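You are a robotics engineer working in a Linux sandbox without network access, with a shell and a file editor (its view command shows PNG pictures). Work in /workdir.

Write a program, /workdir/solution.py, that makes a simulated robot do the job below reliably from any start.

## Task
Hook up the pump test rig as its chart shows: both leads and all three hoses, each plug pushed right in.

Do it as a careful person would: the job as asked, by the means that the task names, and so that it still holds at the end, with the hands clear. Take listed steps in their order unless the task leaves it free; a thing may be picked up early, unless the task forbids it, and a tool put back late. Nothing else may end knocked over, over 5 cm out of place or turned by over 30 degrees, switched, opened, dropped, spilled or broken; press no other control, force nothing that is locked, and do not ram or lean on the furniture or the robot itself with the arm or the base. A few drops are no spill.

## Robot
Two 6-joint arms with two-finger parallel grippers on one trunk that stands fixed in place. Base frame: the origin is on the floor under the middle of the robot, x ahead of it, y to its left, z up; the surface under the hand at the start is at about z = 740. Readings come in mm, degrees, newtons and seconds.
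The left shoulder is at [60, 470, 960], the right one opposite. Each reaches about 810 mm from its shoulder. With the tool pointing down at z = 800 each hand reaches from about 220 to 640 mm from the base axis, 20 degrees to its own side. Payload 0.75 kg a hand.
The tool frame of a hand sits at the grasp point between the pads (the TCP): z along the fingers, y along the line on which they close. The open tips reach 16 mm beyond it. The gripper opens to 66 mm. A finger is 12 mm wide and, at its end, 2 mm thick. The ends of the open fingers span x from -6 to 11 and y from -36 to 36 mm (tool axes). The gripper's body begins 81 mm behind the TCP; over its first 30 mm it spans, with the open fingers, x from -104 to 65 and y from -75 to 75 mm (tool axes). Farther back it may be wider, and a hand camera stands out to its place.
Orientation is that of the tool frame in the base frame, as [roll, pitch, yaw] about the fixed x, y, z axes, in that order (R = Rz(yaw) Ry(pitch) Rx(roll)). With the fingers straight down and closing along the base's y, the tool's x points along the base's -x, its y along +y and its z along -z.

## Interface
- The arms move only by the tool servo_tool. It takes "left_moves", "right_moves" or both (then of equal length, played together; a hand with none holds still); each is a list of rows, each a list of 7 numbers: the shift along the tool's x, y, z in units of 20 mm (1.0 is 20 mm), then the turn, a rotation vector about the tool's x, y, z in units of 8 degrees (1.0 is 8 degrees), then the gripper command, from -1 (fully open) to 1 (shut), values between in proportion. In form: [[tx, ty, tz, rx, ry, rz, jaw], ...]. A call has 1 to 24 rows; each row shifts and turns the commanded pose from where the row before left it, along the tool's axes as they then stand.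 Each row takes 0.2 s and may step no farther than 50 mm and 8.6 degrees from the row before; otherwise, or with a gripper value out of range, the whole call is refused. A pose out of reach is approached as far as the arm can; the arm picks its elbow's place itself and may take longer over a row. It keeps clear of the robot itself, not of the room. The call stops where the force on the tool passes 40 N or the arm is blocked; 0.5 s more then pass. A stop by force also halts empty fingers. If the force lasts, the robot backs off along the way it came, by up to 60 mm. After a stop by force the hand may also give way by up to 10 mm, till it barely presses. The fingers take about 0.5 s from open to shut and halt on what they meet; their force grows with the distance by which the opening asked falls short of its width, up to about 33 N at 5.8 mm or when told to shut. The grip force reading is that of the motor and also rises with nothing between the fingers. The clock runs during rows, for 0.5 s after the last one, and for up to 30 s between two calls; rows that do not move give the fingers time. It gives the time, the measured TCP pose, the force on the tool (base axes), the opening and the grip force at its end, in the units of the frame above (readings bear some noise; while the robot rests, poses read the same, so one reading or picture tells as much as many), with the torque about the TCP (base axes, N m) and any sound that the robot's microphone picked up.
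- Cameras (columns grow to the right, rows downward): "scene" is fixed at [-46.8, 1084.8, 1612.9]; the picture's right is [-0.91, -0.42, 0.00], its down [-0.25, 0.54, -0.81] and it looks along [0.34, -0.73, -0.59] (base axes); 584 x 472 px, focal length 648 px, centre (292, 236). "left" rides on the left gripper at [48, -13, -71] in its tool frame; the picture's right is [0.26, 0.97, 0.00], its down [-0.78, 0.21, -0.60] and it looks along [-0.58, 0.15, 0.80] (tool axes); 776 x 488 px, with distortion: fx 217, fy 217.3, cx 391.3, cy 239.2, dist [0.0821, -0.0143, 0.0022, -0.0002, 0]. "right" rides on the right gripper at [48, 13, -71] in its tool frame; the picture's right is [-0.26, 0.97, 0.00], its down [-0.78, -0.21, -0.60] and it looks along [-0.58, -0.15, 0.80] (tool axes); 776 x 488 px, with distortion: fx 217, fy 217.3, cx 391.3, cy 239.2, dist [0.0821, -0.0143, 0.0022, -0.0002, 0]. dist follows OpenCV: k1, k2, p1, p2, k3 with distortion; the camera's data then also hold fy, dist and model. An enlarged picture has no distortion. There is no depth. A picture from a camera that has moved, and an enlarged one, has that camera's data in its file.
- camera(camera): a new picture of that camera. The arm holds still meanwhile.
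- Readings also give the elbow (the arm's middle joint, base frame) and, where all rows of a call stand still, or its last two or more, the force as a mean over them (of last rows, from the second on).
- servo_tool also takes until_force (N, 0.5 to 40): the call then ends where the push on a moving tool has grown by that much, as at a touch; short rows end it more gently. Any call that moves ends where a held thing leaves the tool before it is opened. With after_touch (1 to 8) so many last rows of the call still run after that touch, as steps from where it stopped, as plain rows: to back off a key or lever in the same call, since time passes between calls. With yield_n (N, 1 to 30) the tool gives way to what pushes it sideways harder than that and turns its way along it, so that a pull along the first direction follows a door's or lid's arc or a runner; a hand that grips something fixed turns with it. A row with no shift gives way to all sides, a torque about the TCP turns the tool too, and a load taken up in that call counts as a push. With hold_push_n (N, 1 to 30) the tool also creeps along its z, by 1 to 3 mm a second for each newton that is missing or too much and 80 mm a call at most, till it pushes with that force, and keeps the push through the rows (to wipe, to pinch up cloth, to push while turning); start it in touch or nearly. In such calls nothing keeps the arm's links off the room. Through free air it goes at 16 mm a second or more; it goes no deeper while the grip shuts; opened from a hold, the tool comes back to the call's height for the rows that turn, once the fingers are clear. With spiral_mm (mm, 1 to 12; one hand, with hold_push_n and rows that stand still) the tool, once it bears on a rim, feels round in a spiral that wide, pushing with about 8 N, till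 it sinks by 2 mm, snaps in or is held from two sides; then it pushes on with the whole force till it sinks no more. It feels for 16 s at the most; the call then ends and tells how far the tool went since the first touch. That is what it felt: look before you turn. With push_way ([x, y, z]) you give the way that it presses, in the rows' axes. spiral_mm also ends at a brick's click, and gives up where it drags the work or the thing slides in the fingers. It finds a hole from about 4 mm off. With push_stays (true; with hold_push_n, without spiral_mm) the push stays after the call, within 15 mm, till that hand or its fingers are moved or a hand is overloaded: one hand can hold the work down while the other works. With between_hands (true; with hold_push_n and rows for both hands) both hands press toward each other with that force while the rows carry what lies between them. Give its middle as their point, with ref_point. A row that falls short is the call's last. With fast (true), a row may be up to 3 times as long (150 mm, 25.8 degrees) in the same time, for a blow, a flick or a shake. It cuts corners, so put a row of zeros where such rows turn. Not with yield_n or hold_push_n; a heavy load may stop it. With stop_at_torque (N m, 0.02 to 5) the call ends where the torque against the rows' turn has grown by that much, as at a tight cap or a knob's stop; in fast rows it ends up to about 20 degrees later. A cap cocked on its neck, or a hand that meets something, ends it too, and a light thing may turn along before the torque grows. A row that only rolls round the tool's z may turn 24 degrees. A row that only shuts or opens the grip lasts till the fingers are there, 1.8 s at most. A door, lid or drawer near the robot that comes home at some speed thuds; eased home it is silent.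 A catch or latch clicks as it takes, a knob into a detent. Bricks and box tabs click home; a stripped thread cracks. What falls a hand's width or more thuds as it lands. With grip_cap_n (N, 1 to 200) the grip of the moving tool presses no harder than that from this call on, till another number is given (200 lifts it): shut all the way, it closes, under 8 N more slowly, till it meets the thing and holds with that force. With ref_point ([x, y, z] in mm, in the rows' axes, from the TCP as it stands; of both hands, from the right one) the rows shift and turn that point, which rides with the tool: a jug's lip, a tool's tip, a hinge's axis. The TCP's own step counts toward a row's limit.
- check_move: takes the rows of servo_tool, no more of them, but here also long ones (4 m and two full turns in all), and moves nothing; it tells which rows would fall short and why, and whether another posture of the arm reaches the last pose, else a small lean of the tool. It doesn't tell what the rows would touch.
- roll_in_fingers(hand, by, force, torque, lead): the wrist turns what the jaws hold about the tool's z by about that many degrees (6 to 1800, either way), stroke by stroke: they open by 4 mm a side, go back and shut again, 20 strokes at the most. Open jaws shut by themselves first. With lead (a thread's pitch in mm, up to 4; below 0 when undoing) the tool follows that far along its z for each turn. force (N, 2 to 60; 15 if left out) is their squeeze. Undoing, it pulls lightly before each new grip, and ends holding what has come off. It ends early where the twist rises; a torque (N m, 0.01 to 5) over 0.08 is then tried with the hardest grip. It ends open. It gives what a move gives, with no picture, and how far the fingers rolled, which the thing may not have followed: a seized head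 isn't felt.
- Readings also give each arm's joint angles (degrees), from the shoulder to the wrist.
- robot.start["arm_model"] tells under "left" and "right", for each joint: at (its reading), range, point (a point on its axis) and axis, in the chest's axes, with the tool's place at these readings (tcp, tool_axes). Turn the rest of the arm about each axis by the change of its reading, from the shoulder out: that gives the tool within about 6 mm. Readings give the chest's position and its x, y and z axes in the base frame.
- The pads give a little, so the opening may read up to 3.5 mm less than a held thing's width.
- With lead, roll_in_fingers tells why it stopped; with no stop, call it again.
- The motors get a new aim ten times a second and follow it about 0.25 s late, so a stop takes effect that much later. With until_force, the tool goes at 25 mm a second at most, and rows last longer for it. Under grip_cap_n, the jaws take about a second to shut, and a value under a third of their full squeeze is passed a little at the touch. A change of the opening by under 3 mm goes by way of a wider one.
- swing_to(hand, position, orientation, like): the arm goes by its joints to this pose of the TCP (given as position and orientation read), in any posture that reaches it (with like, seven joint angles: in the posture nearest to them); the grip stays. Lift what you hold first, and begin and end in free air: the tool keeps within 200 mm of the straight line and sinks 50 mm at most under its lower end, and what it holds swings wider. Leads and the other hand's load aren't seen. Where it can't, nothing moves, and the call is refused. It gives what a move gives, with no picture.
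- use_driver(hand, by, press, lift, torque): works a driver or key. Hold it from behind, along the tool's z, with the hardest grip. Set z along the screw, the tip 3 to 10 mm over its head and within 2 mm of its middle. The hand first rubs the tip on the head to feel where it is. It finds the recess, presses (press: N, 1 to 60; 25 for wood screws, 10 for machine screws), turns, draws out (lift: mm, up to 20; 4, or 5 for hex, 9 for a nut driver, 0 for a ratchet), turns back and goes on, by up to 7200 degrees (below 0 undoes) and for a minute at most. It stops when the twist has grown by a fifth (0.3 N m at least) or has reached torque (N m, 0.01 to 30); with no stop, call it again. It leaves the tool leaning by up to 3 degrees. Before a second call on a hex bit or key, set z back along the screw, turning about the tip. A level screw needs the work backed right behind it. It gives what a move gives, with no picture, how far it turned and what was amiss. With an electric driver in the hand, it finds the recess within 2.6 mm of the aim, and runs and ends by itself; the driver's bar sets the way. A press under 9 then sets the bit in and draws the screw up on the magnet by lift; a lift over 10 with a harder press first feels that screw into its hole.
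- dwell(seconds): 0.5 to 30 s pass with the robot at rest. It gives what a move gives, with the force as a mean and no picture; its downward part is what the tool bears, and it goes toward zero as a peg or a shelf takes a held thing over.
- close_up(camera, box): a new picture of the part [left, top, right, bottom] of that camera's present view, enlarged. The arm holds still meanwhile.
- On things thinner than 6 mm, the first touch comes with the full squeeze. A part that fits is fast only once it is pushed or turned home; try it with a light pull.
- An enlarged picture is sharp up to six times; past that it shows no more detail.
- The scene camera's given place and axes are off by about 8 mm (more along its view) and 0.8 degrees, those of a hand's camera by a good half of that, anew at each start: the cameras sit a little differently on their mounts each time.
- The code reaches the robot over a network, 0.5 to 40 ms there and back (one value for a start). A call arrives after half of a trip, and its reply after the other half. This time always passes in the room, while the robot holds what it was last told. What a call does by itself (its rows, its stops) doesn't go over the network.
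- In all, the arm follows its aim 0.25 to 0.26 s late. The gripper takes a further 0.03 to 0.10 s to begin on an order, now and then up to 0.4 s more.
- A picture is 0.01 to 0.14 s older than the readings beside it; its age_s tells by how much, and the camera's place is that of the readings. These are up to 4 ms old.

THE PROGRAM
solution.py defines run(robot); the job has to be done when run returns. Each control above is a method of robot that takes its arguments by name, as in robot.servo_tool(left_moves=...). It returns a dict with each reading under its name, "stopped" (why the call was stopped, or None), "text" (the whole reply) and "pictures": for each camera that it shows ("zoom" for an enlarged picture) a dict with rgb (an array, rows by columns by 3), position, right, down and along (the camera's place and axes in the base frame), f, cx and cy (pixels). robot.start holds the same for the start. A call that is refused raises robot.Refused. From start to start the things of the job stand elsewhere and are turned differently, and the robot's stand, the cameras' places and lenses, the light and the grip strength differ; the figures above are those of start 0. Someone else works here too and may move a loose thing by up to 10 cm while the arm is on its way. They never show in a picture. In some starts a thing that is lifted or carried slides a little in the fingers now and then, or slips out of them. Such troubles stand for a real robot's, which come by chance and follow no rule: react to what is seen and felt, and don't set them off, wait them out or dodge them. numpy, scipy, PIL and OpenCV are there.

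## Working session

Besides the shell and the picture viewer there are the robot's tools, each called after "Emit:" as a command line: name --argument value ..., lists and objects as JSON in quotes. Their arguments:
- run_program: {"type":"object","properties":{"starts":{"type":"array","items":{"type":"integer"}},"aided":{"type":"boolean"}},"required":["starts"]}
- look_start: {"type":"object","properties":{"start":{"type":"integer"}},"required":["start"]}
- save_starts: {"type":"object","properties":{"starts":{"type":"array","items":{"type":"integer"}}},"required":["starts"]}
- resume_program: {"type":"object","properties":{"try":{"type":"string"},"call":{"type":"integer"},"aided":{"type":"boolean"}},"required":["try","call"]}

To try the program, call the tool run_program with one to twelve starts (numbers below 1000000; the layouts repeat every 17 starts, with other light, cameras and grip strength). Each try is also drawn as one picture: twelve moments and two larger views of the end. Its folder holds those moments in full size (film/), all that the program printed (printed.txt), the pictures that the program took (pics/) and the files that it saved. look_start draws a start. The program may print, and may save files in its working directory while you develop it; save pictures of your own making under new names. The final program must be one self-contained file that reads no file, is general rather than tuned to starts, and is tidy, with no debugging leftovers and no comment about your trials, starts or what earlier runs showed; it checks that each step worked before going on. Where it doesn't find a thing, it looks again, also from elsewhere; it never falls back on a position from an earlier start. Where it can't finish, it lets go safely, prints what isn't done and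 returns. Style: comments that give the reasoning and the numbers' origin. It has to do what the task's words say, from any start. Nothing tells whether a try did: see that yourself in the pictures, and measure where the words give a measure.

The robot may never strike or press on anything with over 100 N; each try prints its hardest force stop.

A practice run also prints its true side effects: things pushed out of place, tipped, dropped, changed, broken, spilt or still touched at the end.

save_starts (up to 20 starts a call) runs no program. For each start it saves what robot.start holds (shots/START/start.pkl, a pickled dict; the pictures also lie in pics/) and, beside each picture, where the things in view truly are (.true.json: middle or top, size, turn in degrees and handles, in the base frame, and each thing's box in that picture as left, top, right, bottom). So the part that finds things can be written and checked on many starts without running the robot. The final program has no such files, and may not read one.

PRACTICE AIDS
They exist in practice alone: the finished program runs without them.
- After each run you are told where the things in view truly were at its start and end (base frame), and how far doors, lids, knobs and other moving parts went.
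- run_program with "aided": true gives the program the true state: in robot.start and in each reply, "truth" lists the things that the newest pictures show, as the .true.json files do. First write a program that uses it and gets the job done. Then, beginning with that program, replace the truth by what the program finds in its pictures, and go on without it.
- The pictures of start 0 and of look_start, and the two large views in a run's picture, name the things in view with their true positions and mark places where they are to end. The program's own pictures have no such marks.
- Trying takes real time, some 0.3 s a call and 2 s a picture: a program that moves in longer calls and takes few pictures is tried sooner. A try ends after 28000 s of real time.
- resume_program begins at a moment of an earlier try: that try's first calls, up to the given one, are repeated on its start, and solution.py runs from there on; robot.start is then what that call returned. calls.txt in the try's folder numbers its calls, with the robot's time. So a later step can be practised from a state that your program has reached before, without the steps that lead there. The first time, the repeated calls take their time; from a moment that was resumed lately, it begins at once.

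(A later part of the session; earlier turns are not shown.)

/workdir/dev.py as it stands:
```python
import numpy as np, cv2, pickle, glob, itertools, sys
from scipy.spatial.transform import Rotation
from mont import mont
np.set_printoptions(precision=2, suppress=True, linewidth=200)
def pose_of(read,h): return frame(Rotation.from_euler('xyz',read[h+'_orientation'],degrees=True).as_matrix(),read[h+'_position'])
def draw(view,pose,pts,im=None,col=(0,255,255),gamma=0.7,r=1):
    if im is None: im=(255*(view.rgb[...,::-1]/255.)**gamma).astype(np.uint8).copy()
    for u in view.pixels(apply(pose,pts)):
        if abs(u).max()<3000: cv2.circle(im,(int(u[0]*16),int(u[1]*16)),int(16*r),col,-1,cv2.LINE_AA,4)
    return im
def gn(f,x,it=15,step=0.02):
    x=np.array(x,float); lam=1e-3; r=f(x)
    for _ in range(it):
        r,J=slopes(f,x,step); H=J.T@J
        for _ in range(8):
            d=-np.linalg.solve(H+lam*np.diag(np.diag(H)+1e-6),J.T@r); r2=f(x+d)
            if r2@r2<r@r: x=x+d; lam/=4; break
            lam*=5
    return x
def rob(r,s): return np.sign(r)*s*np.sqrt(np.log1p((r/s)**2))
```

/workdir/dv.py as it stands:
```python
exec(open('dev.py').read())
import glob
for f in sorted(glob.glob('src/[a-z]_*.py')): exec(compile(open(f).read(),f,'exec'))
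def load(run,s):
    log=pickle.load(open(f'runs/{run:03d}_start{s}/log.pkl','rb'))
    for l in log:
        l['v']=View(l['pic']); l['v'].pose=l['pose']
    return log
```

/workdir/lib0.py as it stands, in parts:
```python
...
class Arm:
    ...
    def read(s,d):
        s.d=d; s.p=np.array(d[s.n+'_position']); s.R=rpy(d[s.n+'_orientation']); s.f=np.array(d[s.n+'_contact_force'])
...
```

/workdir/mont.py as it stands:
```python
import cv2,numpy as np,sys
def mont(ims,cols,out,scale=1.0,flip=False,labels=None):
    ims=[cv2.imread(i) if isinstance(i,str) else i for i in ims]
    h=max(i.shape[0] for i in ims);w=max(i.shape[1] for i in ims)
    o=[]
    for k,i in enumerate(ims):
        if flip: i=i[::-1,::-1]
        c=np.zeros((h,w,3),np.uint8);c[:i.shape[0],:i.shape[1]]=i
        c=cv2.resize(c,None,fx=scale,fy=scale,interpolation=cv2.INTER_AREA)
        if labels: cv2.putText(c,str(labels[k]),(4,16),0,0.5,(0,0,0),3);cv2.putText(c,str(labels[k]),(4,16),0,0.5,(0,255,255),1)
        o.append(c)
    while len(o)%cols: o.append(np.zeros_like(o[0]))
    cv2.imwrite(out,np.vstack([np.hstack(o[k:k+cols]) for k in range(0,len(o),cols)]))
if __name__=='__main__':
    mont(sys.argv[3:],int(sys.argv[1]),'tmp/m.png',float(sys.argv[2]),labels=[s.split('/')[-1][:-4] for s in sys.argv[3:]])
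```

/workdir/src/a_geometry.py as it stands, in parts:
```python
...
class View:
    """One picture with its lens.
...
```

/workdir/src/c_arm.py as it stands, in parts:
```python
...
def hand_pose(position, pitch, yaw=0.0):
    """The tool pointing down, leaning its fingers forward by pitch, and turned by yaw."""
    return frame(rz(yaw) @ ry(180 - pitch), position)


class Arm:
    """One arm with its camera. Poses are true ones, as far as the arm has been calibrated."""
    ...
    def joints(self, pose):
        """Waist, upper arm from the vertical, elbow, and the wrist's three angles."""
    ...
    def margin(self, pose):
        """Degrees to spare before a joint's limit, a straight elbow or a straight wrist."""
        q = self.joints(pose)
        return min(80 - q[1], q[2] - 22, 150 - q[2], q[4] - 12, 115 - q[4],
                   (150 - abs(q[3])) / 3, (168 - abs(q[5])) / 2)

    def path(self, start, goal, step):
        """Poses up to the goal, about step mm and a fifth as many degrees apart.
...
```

View /workdir/runs/008_start1/film.png

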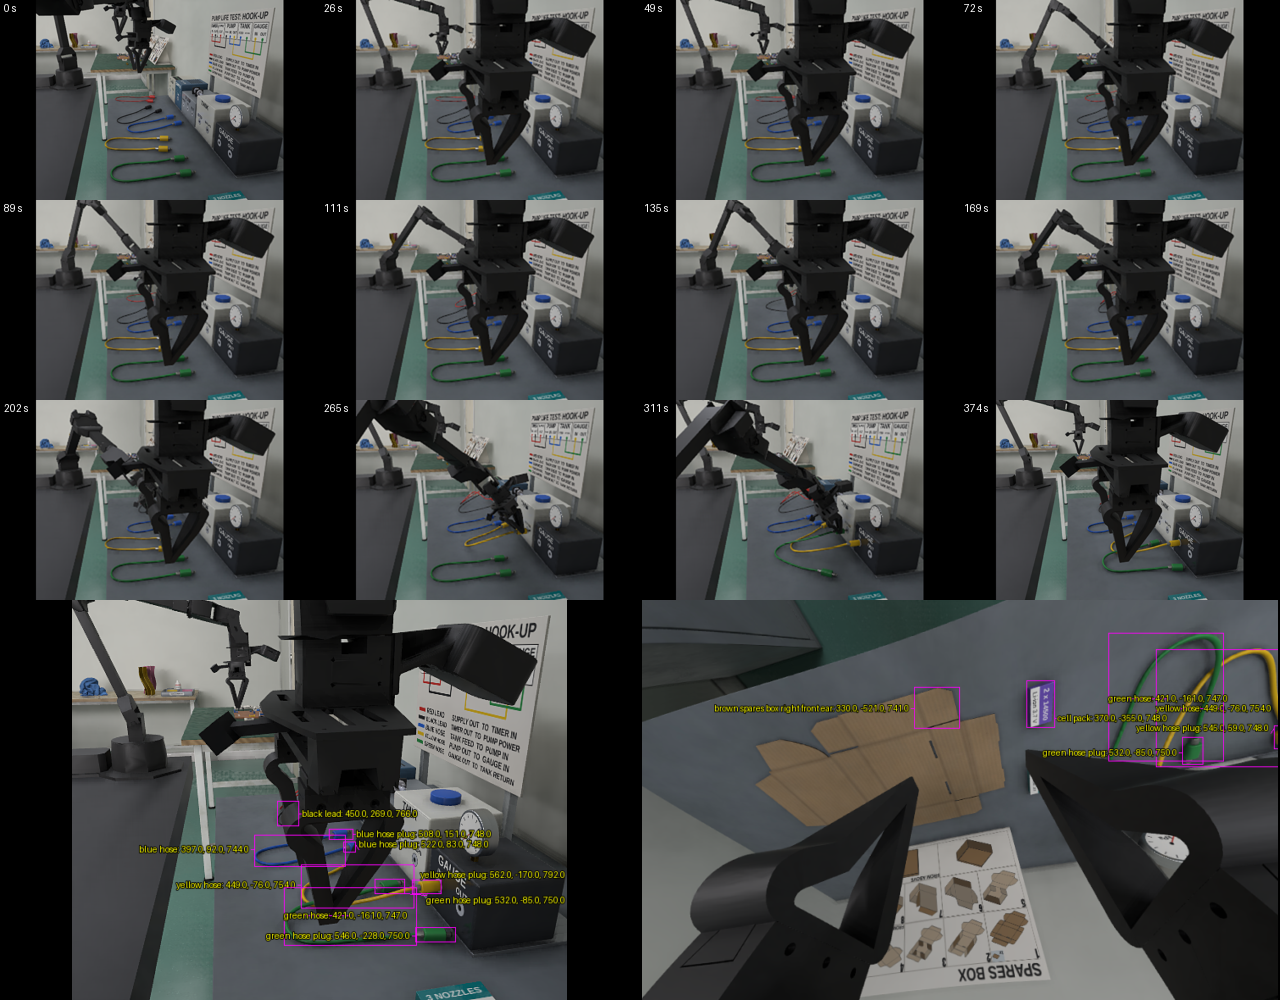

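```bash
cd /workdir && head -90 runs/008_start1/log.txt; ls runs/008_start1/film runs/008_start1/pics | head -40; tail -5 runs/008_start1/calls.txt | cut -c1-300
```

```text
== red TIMER IN [(array([-77.1, 268.2, -44.4]), -18), (array([-99.7, 201.4, -44.1]), -18)]
[(np.float64(1.2034607446211503), 20, 0), None]
refit 1.0 [ 0.5 -1.9  1.3  0.1 -0.1 -0.1] 748.8760991179066
(1, np.float64(0.6)) (1, np.float64(1.0)) [-1.9 -0.5  1.5]
grip 14.8 [ 0.7  0.9  0.1  0.1 -0.3  0.1]
width 14.8 drop 0
held 0.82 [ 0.4  0.1  1.1 -0.1 -0.7  0. ]
socket 0.72 [ 1.2 -0.8  1.3]
(4, np.float64(1.6)) (4, np.float64(0.6)) [-13.5  -0.5   0.1  -0.1   0.3   0. ]
   -9.5 [-9.4 -0.  -0.9  0.3 -0.2 -0.4] [-7.2 -0.7  6.1] 15.0  
   -6.5 [-7.  -0.1 -0.3  0.3 -0.2 -0.4] [-6.4 -0.4  2.7] 14.9  
   -3.5 [-5.1 -0.4 -0.7  0.3  0.1 -0.4] [-9.8  0.7  4.2] 14.9  
   -0.5 [-3.8 -0.3 -0.6  0.4  0.2 -0.3] [-13.8   1.9   6.7] 14.9  
   2.5 [-0.2 -0.3 -0.5  0.2  0.2 -0.2] [-11.5   0.1   5.2] 14.9  {'heard': 'snap'}
   5.5 [ 0.6 -0.3 -0.8  0.4  0.5 -0. ] [-14.5   1.    9.2] 14.9  
   8.5 [ 0.9 -0.3 -1.3  0.4  1.1 -0.1] [-21.4   2.2  12.3] 14.9  
   11.5 [ 1.  -0.3 -2.2  0.4  1.7 -0.1] [-24.7   2.   14.6] 14.9  
   14.5 [ 1.5 -0.3 -3.6  0.5  2.2 -0.1] [-29.    2.7  16.3] 15.0  
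   relax [ 1.6 -0.1 -4.3  0.5  2.2 -0.1] [-19.3   1.5  10.4] 14.9  
   open [ 9.9 -2.5  0.4  0.   0.2 -0.5] [-7.4  0.3  0.5] 29.9  
== red SUPPLY OUT [(array([-100.3,  199.3,  -44.7]), -14)]
[(np.float64(-0.2330495340585994), 15, 0), None]
refit 0.69 [-0.2 -1.6  3.4 -2.2  0.7  0.9] 750.6601087644287
(1, np.float64(1.5)) (2, np.float64(0.7)) [0.7 1.2 0.3]
grip 16.2 [-0.   0.2  0.7 -0.3 -0.2  0.6]
width 16.2 drop 0
held 0.56 [ 1.3 -0.2 -0.6  0.4 -2.6  0.1]
socket 0.65 [ 1.  -0.   0.7]
(4, np.float64(3.2)) (2, np.float64(0.7)) [-12.9  -0.2   0.1  -0.1   0.2   0.4]
   spiral [-0.9 -1.4 -2.   0.   0.9 -0.6] [-1.6  0.  -2. ] 14.6 stopped in row 4 (left hand): it sank and bears again, or is held from two sides; the commanded pose is now the measured one {'heard': 'snap'}
time: 109.1
left_position: [557.2, 264.4, 802.8]
left_orientation: [178.8, 12.9, 175.2]
left_contact_force: [-1.6, 0.0, -2.0]
left_mean force: [-13.02, 4.38, 3.77]
left_ft_torque: [0.05, 0.03, -0.03]
left_grip_width: 14.6
left_gripper_force: 33.2
left_joint angles: [24.5, 40.2, 0.0, 80.5, -7.3, 47.8, 24.2]
left_elbow: [280.0, 372.6, 1148.6]
right_position: [331.3, -479.2, 998.0]
right_orientation: [178.3, 1.5, 173.8]
right_contact_force: [-0.4, -0.5, -0.3]
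right_mean force: [0.46, -0.11, 0.03]
right_ft_torque: [0.02, 0.0, -0.02]
right_grip_width: 66.3
right_gripper_force: 0.0
right_joint angles: [-3.1, -16.2, 0.0, 119.1, 1.7, 75.6, 2.7]
right_elbow: [33.1, -469.2, 1266.6]
left joints allow a turn about the tool's z of: [200.0, -150.0]
the left tool went since the first touch: [5.1, 0.5, -0.1]
chest position: [0.3, 0.1, 960.0]
chest axes: [[1.0, -0.0001, -0.0001], [0.0001, 1.0, 0.0], [0.0001, 0.0, 1.0]]
heard: snap
stopped in row 4 (left hand): it sank and bears again, or is held from two sides; the commanded pose is now the measured one
   relax [-0.7 -1.4 -2.1  0.   0.8 -0.6] [ 3.8 -1.5  0.3] 14.6  
   open [-2.  -0.9 -2.1  0.1  1.1 -0.6] [ 1.  -0.5 -0.5] 30.0  
== black TIMER OUT [(array([-90.8,  63.8, -45.4]), 33), (array([-128.7,  123.1,  -46.8]), 33)]
[(np.float64(9.442631645125743), 30, 10), None]
refit 0.85 [ 0.5 -1.4  3.   1.4 -0.7 -0.2] 748.2337353650804
(2, np.float64(0.7)) (1, np.float64(0.7)) [-1.7  2.4  2. ]
grip 15.0 [-0.1 -0.1 -0.7 -0.1  0.   0.2]
width 15.0 drop 4.6
held 0.95 [-0.   0.4  0.7 -0.8 -0.2  1. ]
socket 0.74 [ 1.2 -0.4  1.9]
(2, np.float64(0.5)) (4, np.float64(2.6)) [-11.4  -1.2   1.3  -0.2  -0.3  -0.2]
   spiral [ 0.3 -0.4 -0.3  0.4  1.6  0.5] [-3.2  1.3  0.7] 14.9 stopped in row 4 (left hand): it sank and bears again, or is held from two sides; the commanded pose is now the measured one {'heard': 'snap'}
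time: 140.8
left_position: [556.0, 348.3, 805.3]
left_orientation: [165.3, 27.7, 168.4]
left_contact_force: [-3.2, 1.3, 0.7]
left_mean force: [-10.85, 1.69, 2.32]
left_ft_torque: [-0.03, -0.02, -0.03]
left_grip_width: 14.9
left_gripper_force: 32.9
left_joint angles: [21.0, 31.9, 0.0, 101.7, -43.2, 28.2, 48.4]
left_elbow: [253.2, 394.5, 1181.1]
right_position: [331.3, -479.2, 998.1]
right_orientation: [178.3, 1.5, 173.8]
right_contact_force: [0.3, -0.5, 0.4]
right_mean force: [0.06, 0.09, -0.11]
right_ft_torque: [-0.02, 0.01, 0.02]
right_grip_width: 66.3
right_gripper_force: 0.1
right_joint angles: [-3.1, -16.2, 0.0, 119.1, 1.7, 75.6, 2.6]
right_elbow: [33.1, -469.2, 1266.6]
left joints allow a turn about the tool's z of: [220.0, -120.0]
the left tool went since the first touch: [6.9, 0.1, -0.6]
chest position: [0.1, 0.1, 960.0]
chest axes: [[1.0, 0.0, 0.0001], [0.0, 1.0, 0.0], [-0.0001, 0.0, 1.0]]
runs/008_start1/film:
00_0s.png
01_26s.png
02_49s.png
03_72s.png
04_89s.png
05_111s.png
06_135s.png
07_169s.png
08_202s.png
09_265s.png
10_311s.png
11_374s.png

runs/008_start1/pics:
000_left.json
000_left.png
000_right.json
000_right.png
000_scene.json
000_scene.png
005_zoom.json
005_zoom.png
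008_right.json
008_right.png
010_right.json
010_right.png
013_right.json
013_right.png
015_right.json
015_right.png
019_zoom.json
019_zoom.png
022_left.json
022_left.png
024_left.json
024_left.png
027_left.json
027_left.png
029_left.json
282 368.2 s servo_tool
283 369.1 s servo_tool
284 369.1 s close_up
285 370.5 s servo_tool
286 374.5 s servo_tool
```

```bash
cd /workdir && cat > lay.py <<'E'
exec(open('dv.py').read())
import json
def things(s):
    out=[]
    for c in ('scene','left','right'):
        for t in json.load(open(f'shots/{s}/pics/000_{c}.true.json'))['things']:
            if not any(t['name']==u['name'] and t['centre']==u['centre'] for u in out): out.append(t)
    return out
if __name__=='__main__':
  for s in range(17):
    print(s,[(t['name'][:3],t['centre'][:2],t.get('yaw')) for t in things(s) if 'plug' not in t['name'] and 'hose' not in t['name'] and 'lead' not in t['name']], sum('plug' in t['name'] for t in things(s)))
E
python3 lay.py | cut -c1-330; grep -n "RIG\|rig" ba2.py sc2.py | head -20
```

```text
0 [('cel', [320.0, -305.0], 0.0)] 10
1 [('cel', [370.0, -355.0], 0.0)] 10
2 [('cel', [320.0, -305.0], 0.0)] 10
3 [('noz', [410.0, -455.0], 0.0)] 10
4 [('cel', [320.0, -355.0], 0.0)] 10
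5 [('cel', [320.0, -355.0], 0.0)] 10
6 [('cel', [320.0, -405.0], 0.0)] 10
7 [('cel', [370.0, -355.0], 0.0)] 10
8 [] 10
9 [('cel', [320.0, -405.0], 0.0)] 10
10 [] 10
11 [('cel', [320.0, -355.0], 0.0)] 10
12 [('cel', [320.0, -405.0], 0.0)] 10
13 [('cel', [320.0, -505.0], 0.0)] 10
14 [] 10
15 [('cel', [370.0, -355.0], 0.0)] 10
16 [('cel', [320.0, -405.0], 0.0)] 10
ba2.py:9:    c=d[3]; R=cv2.Rodrigues(np.radians(v[3:]))[0]@c.R
sc2.py:18:                    if l2['tag']=='rig':
sc2.py:31:        rig=frame(rz(o[2]),[o[0],o[1],z])
sc2.py:32:        for j,r in g['so'].items(): out.append((unit(apply(inv(C)@rig,[0,S[j],0]))-r)/0.0015)
```

```bash
cd /workdir && cat > lay2.py <<'E'
exec(open('lay.py').read().split("if __name__")[0])
for s in range(17):
    st=pickle.load(open(f'shots/{s}/start.pkl','rb')); v=View(st['pictures']['scene'])
    P=[t for t in things(s) if 'plug' in t['name']]
    print(s,' '.join(f"{t['name'][:3]}({t['centre'][0]:.0f},{t['centre'][1]:.0f},{(t['yaw']+90+180)%360-180:.0f})" for t in sorted(P,key=lambda t:-t['centre'][1])))
E
python3 lay2.py; python3 - <<'E'
import sys; sys.path.insert(0,'/workdir')
import os; os.chdir('/workdir')
from mont import mont
mont([f'shots/{s}/pics/000_scene.png' for s in range(17)],5,'tmp/m.png',0.62,labels=list(range(17)))
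E
```

```text
0 red(443,467,-38) red(399,412,-38) bla(473,328,7) bla(482,259,7) blu(410,205,-33) blu(371,148,-34) yel(462,47,-9) yel(452,-22,-9) gre(444,-71,19) gre(467,-137,19)
1 red(482,451,-18) red(460,384,-18) bla(434,292,33) bla(472,233,33) blu(508,151,12) blu(522,83,12) yel(439,-32,-15) yel(420,-100,-15) gre(455,-163,-3) gre(451,-233,-3)
2 red(451,435,-28) red(418,374,-28) bla(413,302,-14) bla(395,234,-14) blu(468,210,-20) blu(445,144,-20) yel(409,18,8) yel(419,-51,8) gre(345,-78,31) gre(381,-137,31)
3 red(407,327,-27) red(376,264,-27) bla(395,205,-17) bla(374,138,-17) blu(423,26,-8) blu(413,-43,-8) yel(348,-129,40) yel(393,-182,40) gre(365,-256,24) gre(394,-320,24)
4 red(381,441,23) red(391,371,18) bla(438,304,-6) bla(430,234,-8) blu(446,138,-38) blu(402,84,-38) yel(399,23,18) yel(420,-43,18) gre(379,-150,34) gre(418,-208,34)
5 red(442,442,31) red(477,382,33) bla(420,286,4) bla(427,232,6) blu(419,131,-11) blu(388,72,-22) yel(453,-43,-34) yel(409,-98,-35) gre(480,-211,-14) gre(462,-279,-14)
6 red(395,357,-2) red(393,287,-2) bla(430,198,18) bla(452,131,18) blu(426,87,-10) blu(421,16,-4) yel(383,-87,7) yel(392,-156,7) gre(401,-225,8) gre(411,-295,8)
7 red(513,422,-20) red(489,357,-20) bla(486,243,-35) bla(445,186,-35) blu(483,103,11) blu(496,35,12) yel(403,33,2) yel(406,-43,3) gre(406,-140,1) gre(407,-210,1)
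8 red(389,278,-3) red(386,208,-3) bla(429,154,8) bla(439,85,8) blu(473,38,3) blu(477,-32,3) yel(409,-110,27) yel(440,-172,27) gre(447,-284,23) gre(473,-348,23)
9 red(468,328,1) red(470,258,1) bla(403,231,-10) bla(392,162,-10) blu(430,101,-21) blu(405,36,-21) yel(367,-67,15) yel(385,-134,15) gre(396,-212,31) gre(432,-272,31)
10 red(460,339,-25) red(430,275,-25) bla(431,164,14) bla(448,97,14) blu(471,11,-4) blu(466,-59,-4) yel(383,-107,35) yel(424,-165,35) gre(390,-248,-39) gre(346,-306,-35)
11 red(435,404,7) red(444,335,7) bla(442,258,31) bla(477,198,31) blu(421,137,24) blu(450,73,24) yel(432,-18,7) yel(440,-87,7) gre(472,-177,-21) gre(447,-242,-21)
12 bla(479,263,-14) red(395,257,-3) bla(462,195,-14) red(393,187,-2) blu(414,82,4) blu(418,12,4) yel(461,-105,12) yel(476,-174,12) gre(470,-275,-31) gre(434,-335,-31)
13 red(465,299,-19) red(442,233,-19) bla(437,128,-29) bla(403,67,-29) blu(455,-8,15) blu(474,-75,15) yel(381,-174,-3) yel(383,-246,3) gre(430,-289,-23) gre(403,-354,-23)
14 red(480,369,-14) red(464,301,-14) bla(481,184,-8) bla(472,115,-8) blu(458,49,-24) blu(429,-15,-24) yel(397,-109,24) yel(412,-180,22) gre(421,-245,11) gre(425,-315,10)
15 red(398,300,-22) bla(499,295,11) red(371,235,-22) bla(513,227,11) blu(473,114,-8) blu(463,44,-8) yel(468,-40,5) yel(474,-110,5) gre(456,-179,-13) gre(440,-247,-13)
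16 red(398,374,5) red(403,304,4) bla(417,248,-7) bla(409,178,-7) blu(390,85,-5) yel(459,17,-11) blu(385,15,-5) yel(445,-51,-11) gre(409,-191,-13) gre(393,-259,-13)
```

View /workdir/tmp/m.png

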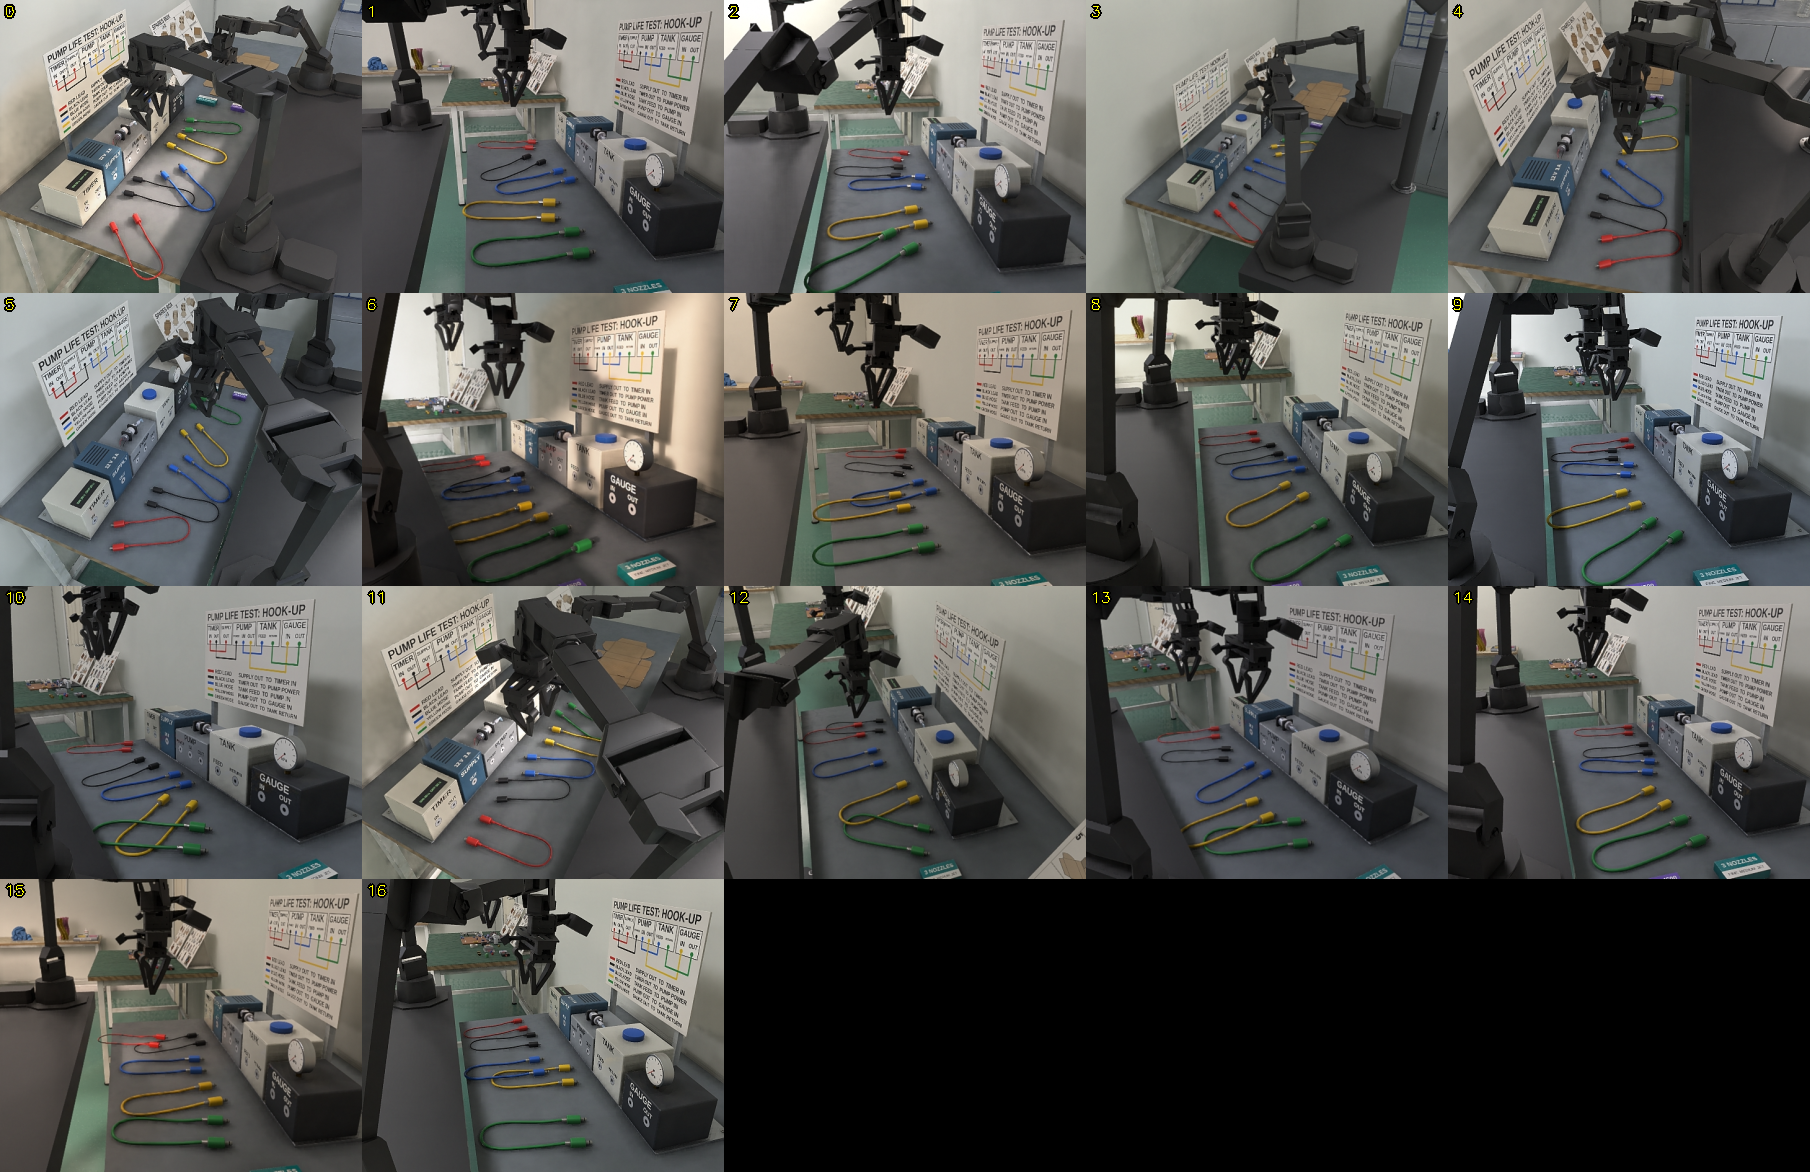

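```bash
cd /workdir && ls runs/008_start1/pics/*.png | grep -v zoom | tr '\n' ' '; python3 - <<'E'
import glob
from mont import mont
f=[x for x in sorted(glob.glob('runs/008_start1/pics/*.png')) if 'zoom' not in x][11:]
mont(f[:9],3,'tmp/m.png',0.75,flip=True,labels=[x.split('/')[-1] for x in f])
E
```

```text
runs/008_start1/pics/000_left.png runs/008_start1/pics/000_right.png runs/008_start1/pics/000_scene.png runs/008_start1/pics/008_right.png runs/008_start1/pics/010_right.png runs/008_start1/pics/013_right.png runs/008_start1/pics/015_right.png runs/008_start1/pics/022_left.png runs/008_start1/pics/024_left.png runs/008_start1/pics/027_left.png runs/008_start1/pics/029_left.png runs/008_start1/pics/033_left.png runs/008_start1/pics/075_left.png runs/008_start1/pics/107_left.png runs/008_start1/pics/138_left.png runs/008_start1/pics/174_left.png runs/008_start1/pics/176_left.png runs/008_start1/pics/180_right.png runs/008_start1/pics/212_right.png runs/008_start1/pics/255_right.png runs/008_start1/pics/294_right.png 
```

View /workdir/tmp/m.png

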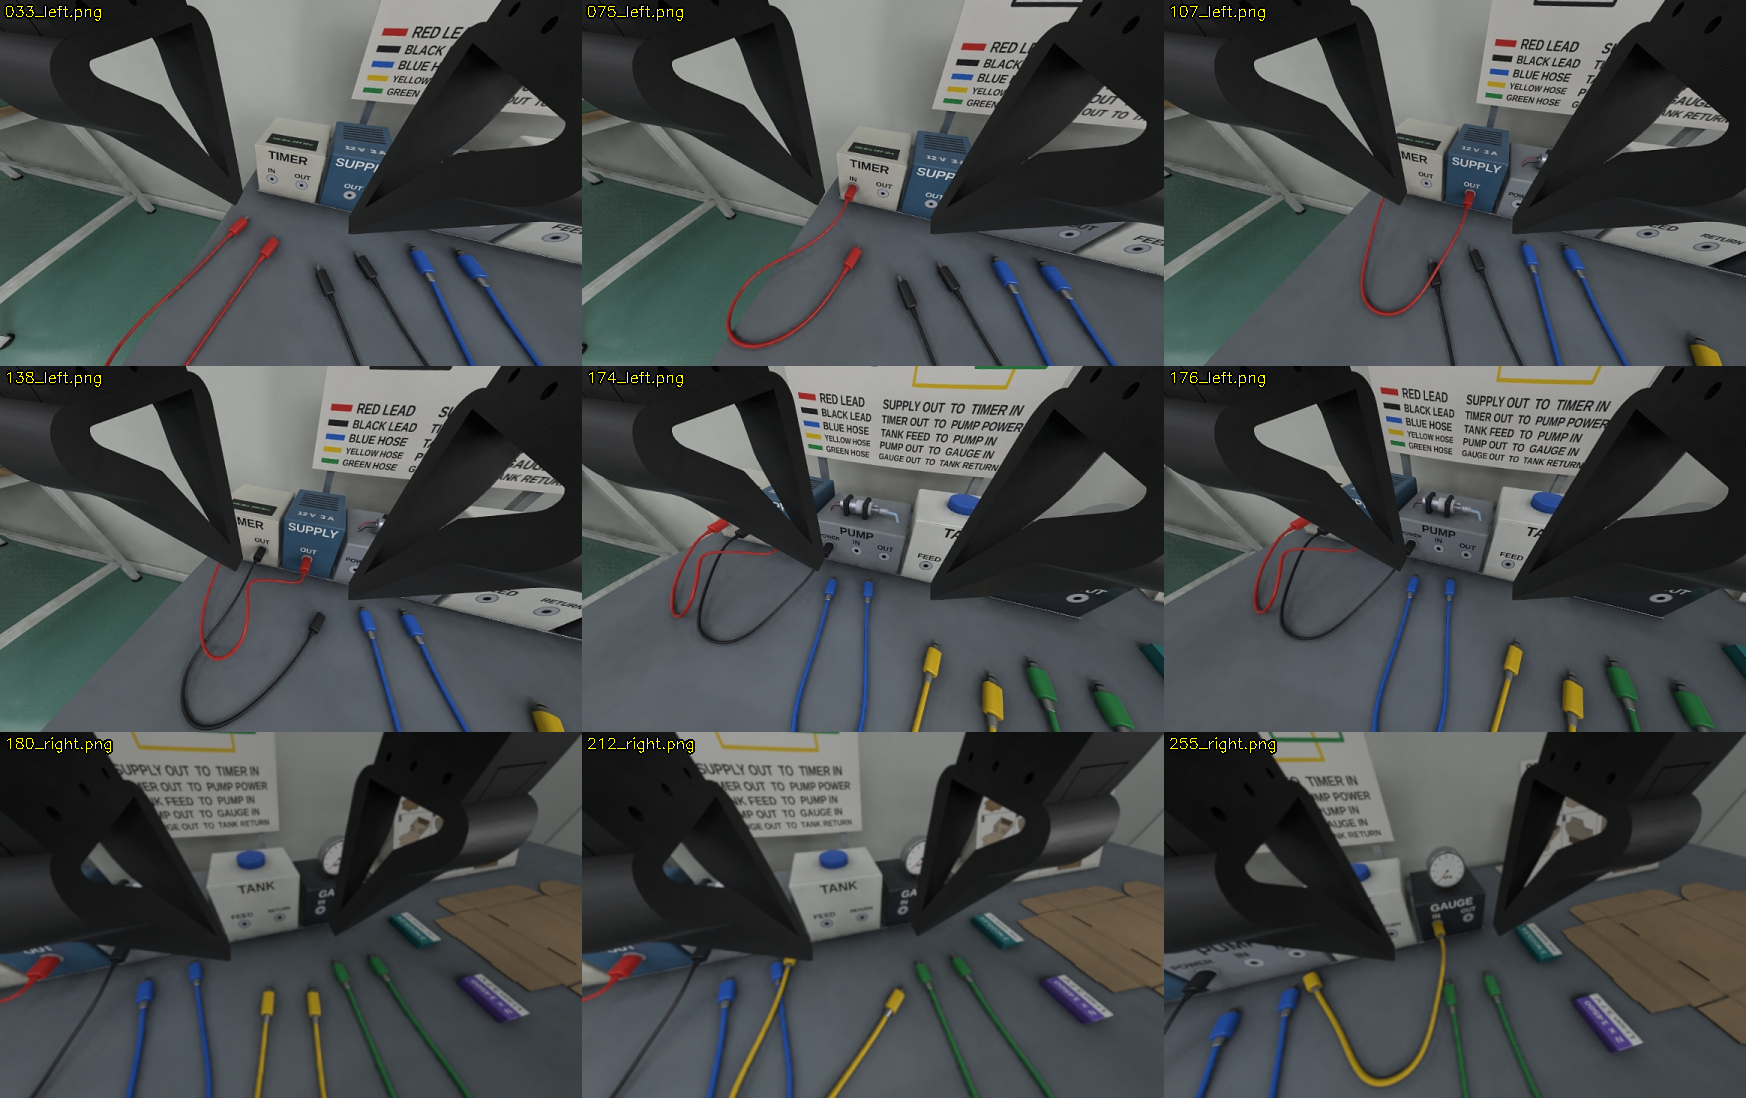

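```bash
cd /workdir && cat > t3.py <<'E'
exec(open('dv.py').read())
class Fake:
    def __init__(s,k): s.start=pickle.load(open(f'shots/{k}/start.pkl','rb'))
for k in range(17):
    r=Fake(k); print(k,np.round(r.start['pictures']['scene']['position']),np.round(r.start['left_position']),np.round(r.start['right_position']),np.round(Arm(r,'left').shoulder))
r=Fake(0); L=Arm(r,'left'); R=Arm(r,'right')
for T in ([330,-480,1000],[260,-480,1050],[250,-560,1080],[200,-620,1080],[150,-680,1080]): print(T,R.margin(hand_pose(T,0)),R.joints(hand_pose(T,0)))
for x in (255,365,465):
  for p in (0,10):
    print(x,p,[round(max(L.margin(hand_pose([x,y,920],p)),R.margin(hand_pose([x,y,920],p)))) for y in range(-450,520,80)])
E
python3 t3.py
```

```text
0 [ -47. 1085. 1613.] [ 375.  333. 1052.] [ 287.   18. 1012.] [ 60. 470. 960.]
1 [ 275. -716. 1133.] [ 315.  276. 1104.] [ 349.  -41. 1012.] [ 60. 470. 960.]
2 [ 277. -703. 1148.] [ 380.  339. 1096.] [ 352.   -9. 1011.] [ 60. 470. 960.]
3 [-202. 1279. 1773.] [ 277.   84. 1067.] [ 370. -193. 1014.] [ 60. 470. 960.]
4 [ 273.  789. 1459.] [ 338.  308. 1053.] [ 350.  -30. 1012.] [ 60. 470. 960.]
5 [ 134.  717. 1518.] [ 290.  204. 1113.] [ 282.  -62. 1047.] [ 60. 470. 960.]
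6 [ 102. -790. 1079.] [ 289.  205. 1114.] [ 342.  -82. 1012.] [ 60. 470. 960.]
7 [ 236. -726. 1091.] [ 298.  192. 1114.] [ 342.  -87. 1013.] [ 60. 470. 960.]
8 [ 204. -863. 1230.] [ 332.  122. 1014.] [ 271. -101. 1076.] [ 60. 470. 960.]
9 [ 188. -819. 1165.] [ 320.  150. 1035.] [ 346.  -63. 1013.] [ 60. 470. 960.]
10 [  78. -781. 1110.] [ 321.  149. 1065.] [ 265. -115. 1089.] [ 60. 470. 960.]
11 [  77.  691. 1498.] [ 305.  287. 1117.] [ 348.  -54. 1012.] [ 60. 470. 960.]
12 [ 263. -785. 1404.] [ 344.  239. 1089.] [ 346.  -67. 1012.] [ 60. 470. 960.]
13 [  84. -794. 1245.] [ 333.  118. 1014.] [ 359. -214. 1046.] [ 60. 470. 960.]
14 [ 148. -789. 1164.] [ 313.  165. 1036.] [ 273.  -95. 1070.] [ 60. 470. 960.]
15 [ 284. -785. 1176.] [ 396.  310. 1040.] [ 340.  -92. 1013.] [ 60. 470. 960.]
16 [ 184. -740. 1242.] [ 292.  202. 1132.] [ 340.  -96. 1039.] [ 60. 470. 960.]
[330, -480, 1000] 37.57918156014233 [ -2.14  -4.2  106.78   0.    77.42  -2.14]
[260, -480, 1050] 24.901934116021877 [ -2.89 -18.99 108.89   0.    90.1   -2.89]
[250, -560, 1080] 19.85560164757554 [-25.36 -16.78 101.64   0.    95.14 -25.36]
[200, -620, 1080] 19.56309502290111 [-46.97 -17.74 102.31   0.    95.44 -46.97]
[150, -680, 1080] 20.775247446541414 [-66.79 -13.32  99.1    0.    94.22 -66.79]
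255 0 [19, 23, 31, 43, 49, 42, 40, 48, 47, 34, 25, 20, 20]
255 10 [14, 18, 27, 39, 47, 47, 44, 47, 43, 29, 20, 14, 14]
365 0 [39, 43, 50, 48, 43, 31, 23, 41, 47, 50, 44, 40, 40]
365 10 [32, 36, 41, 45, 47, 37, 32, 47, 47, 42, 37, 33, 33]
465 0 [48, 47, 45, 40, 26, -16, -22, 20, 39, 44, 47, 48, 48]
465 10 [42, 43, 46, 46, 37, 11, -2, 32, 44, 47, 44, 42, 42]
```

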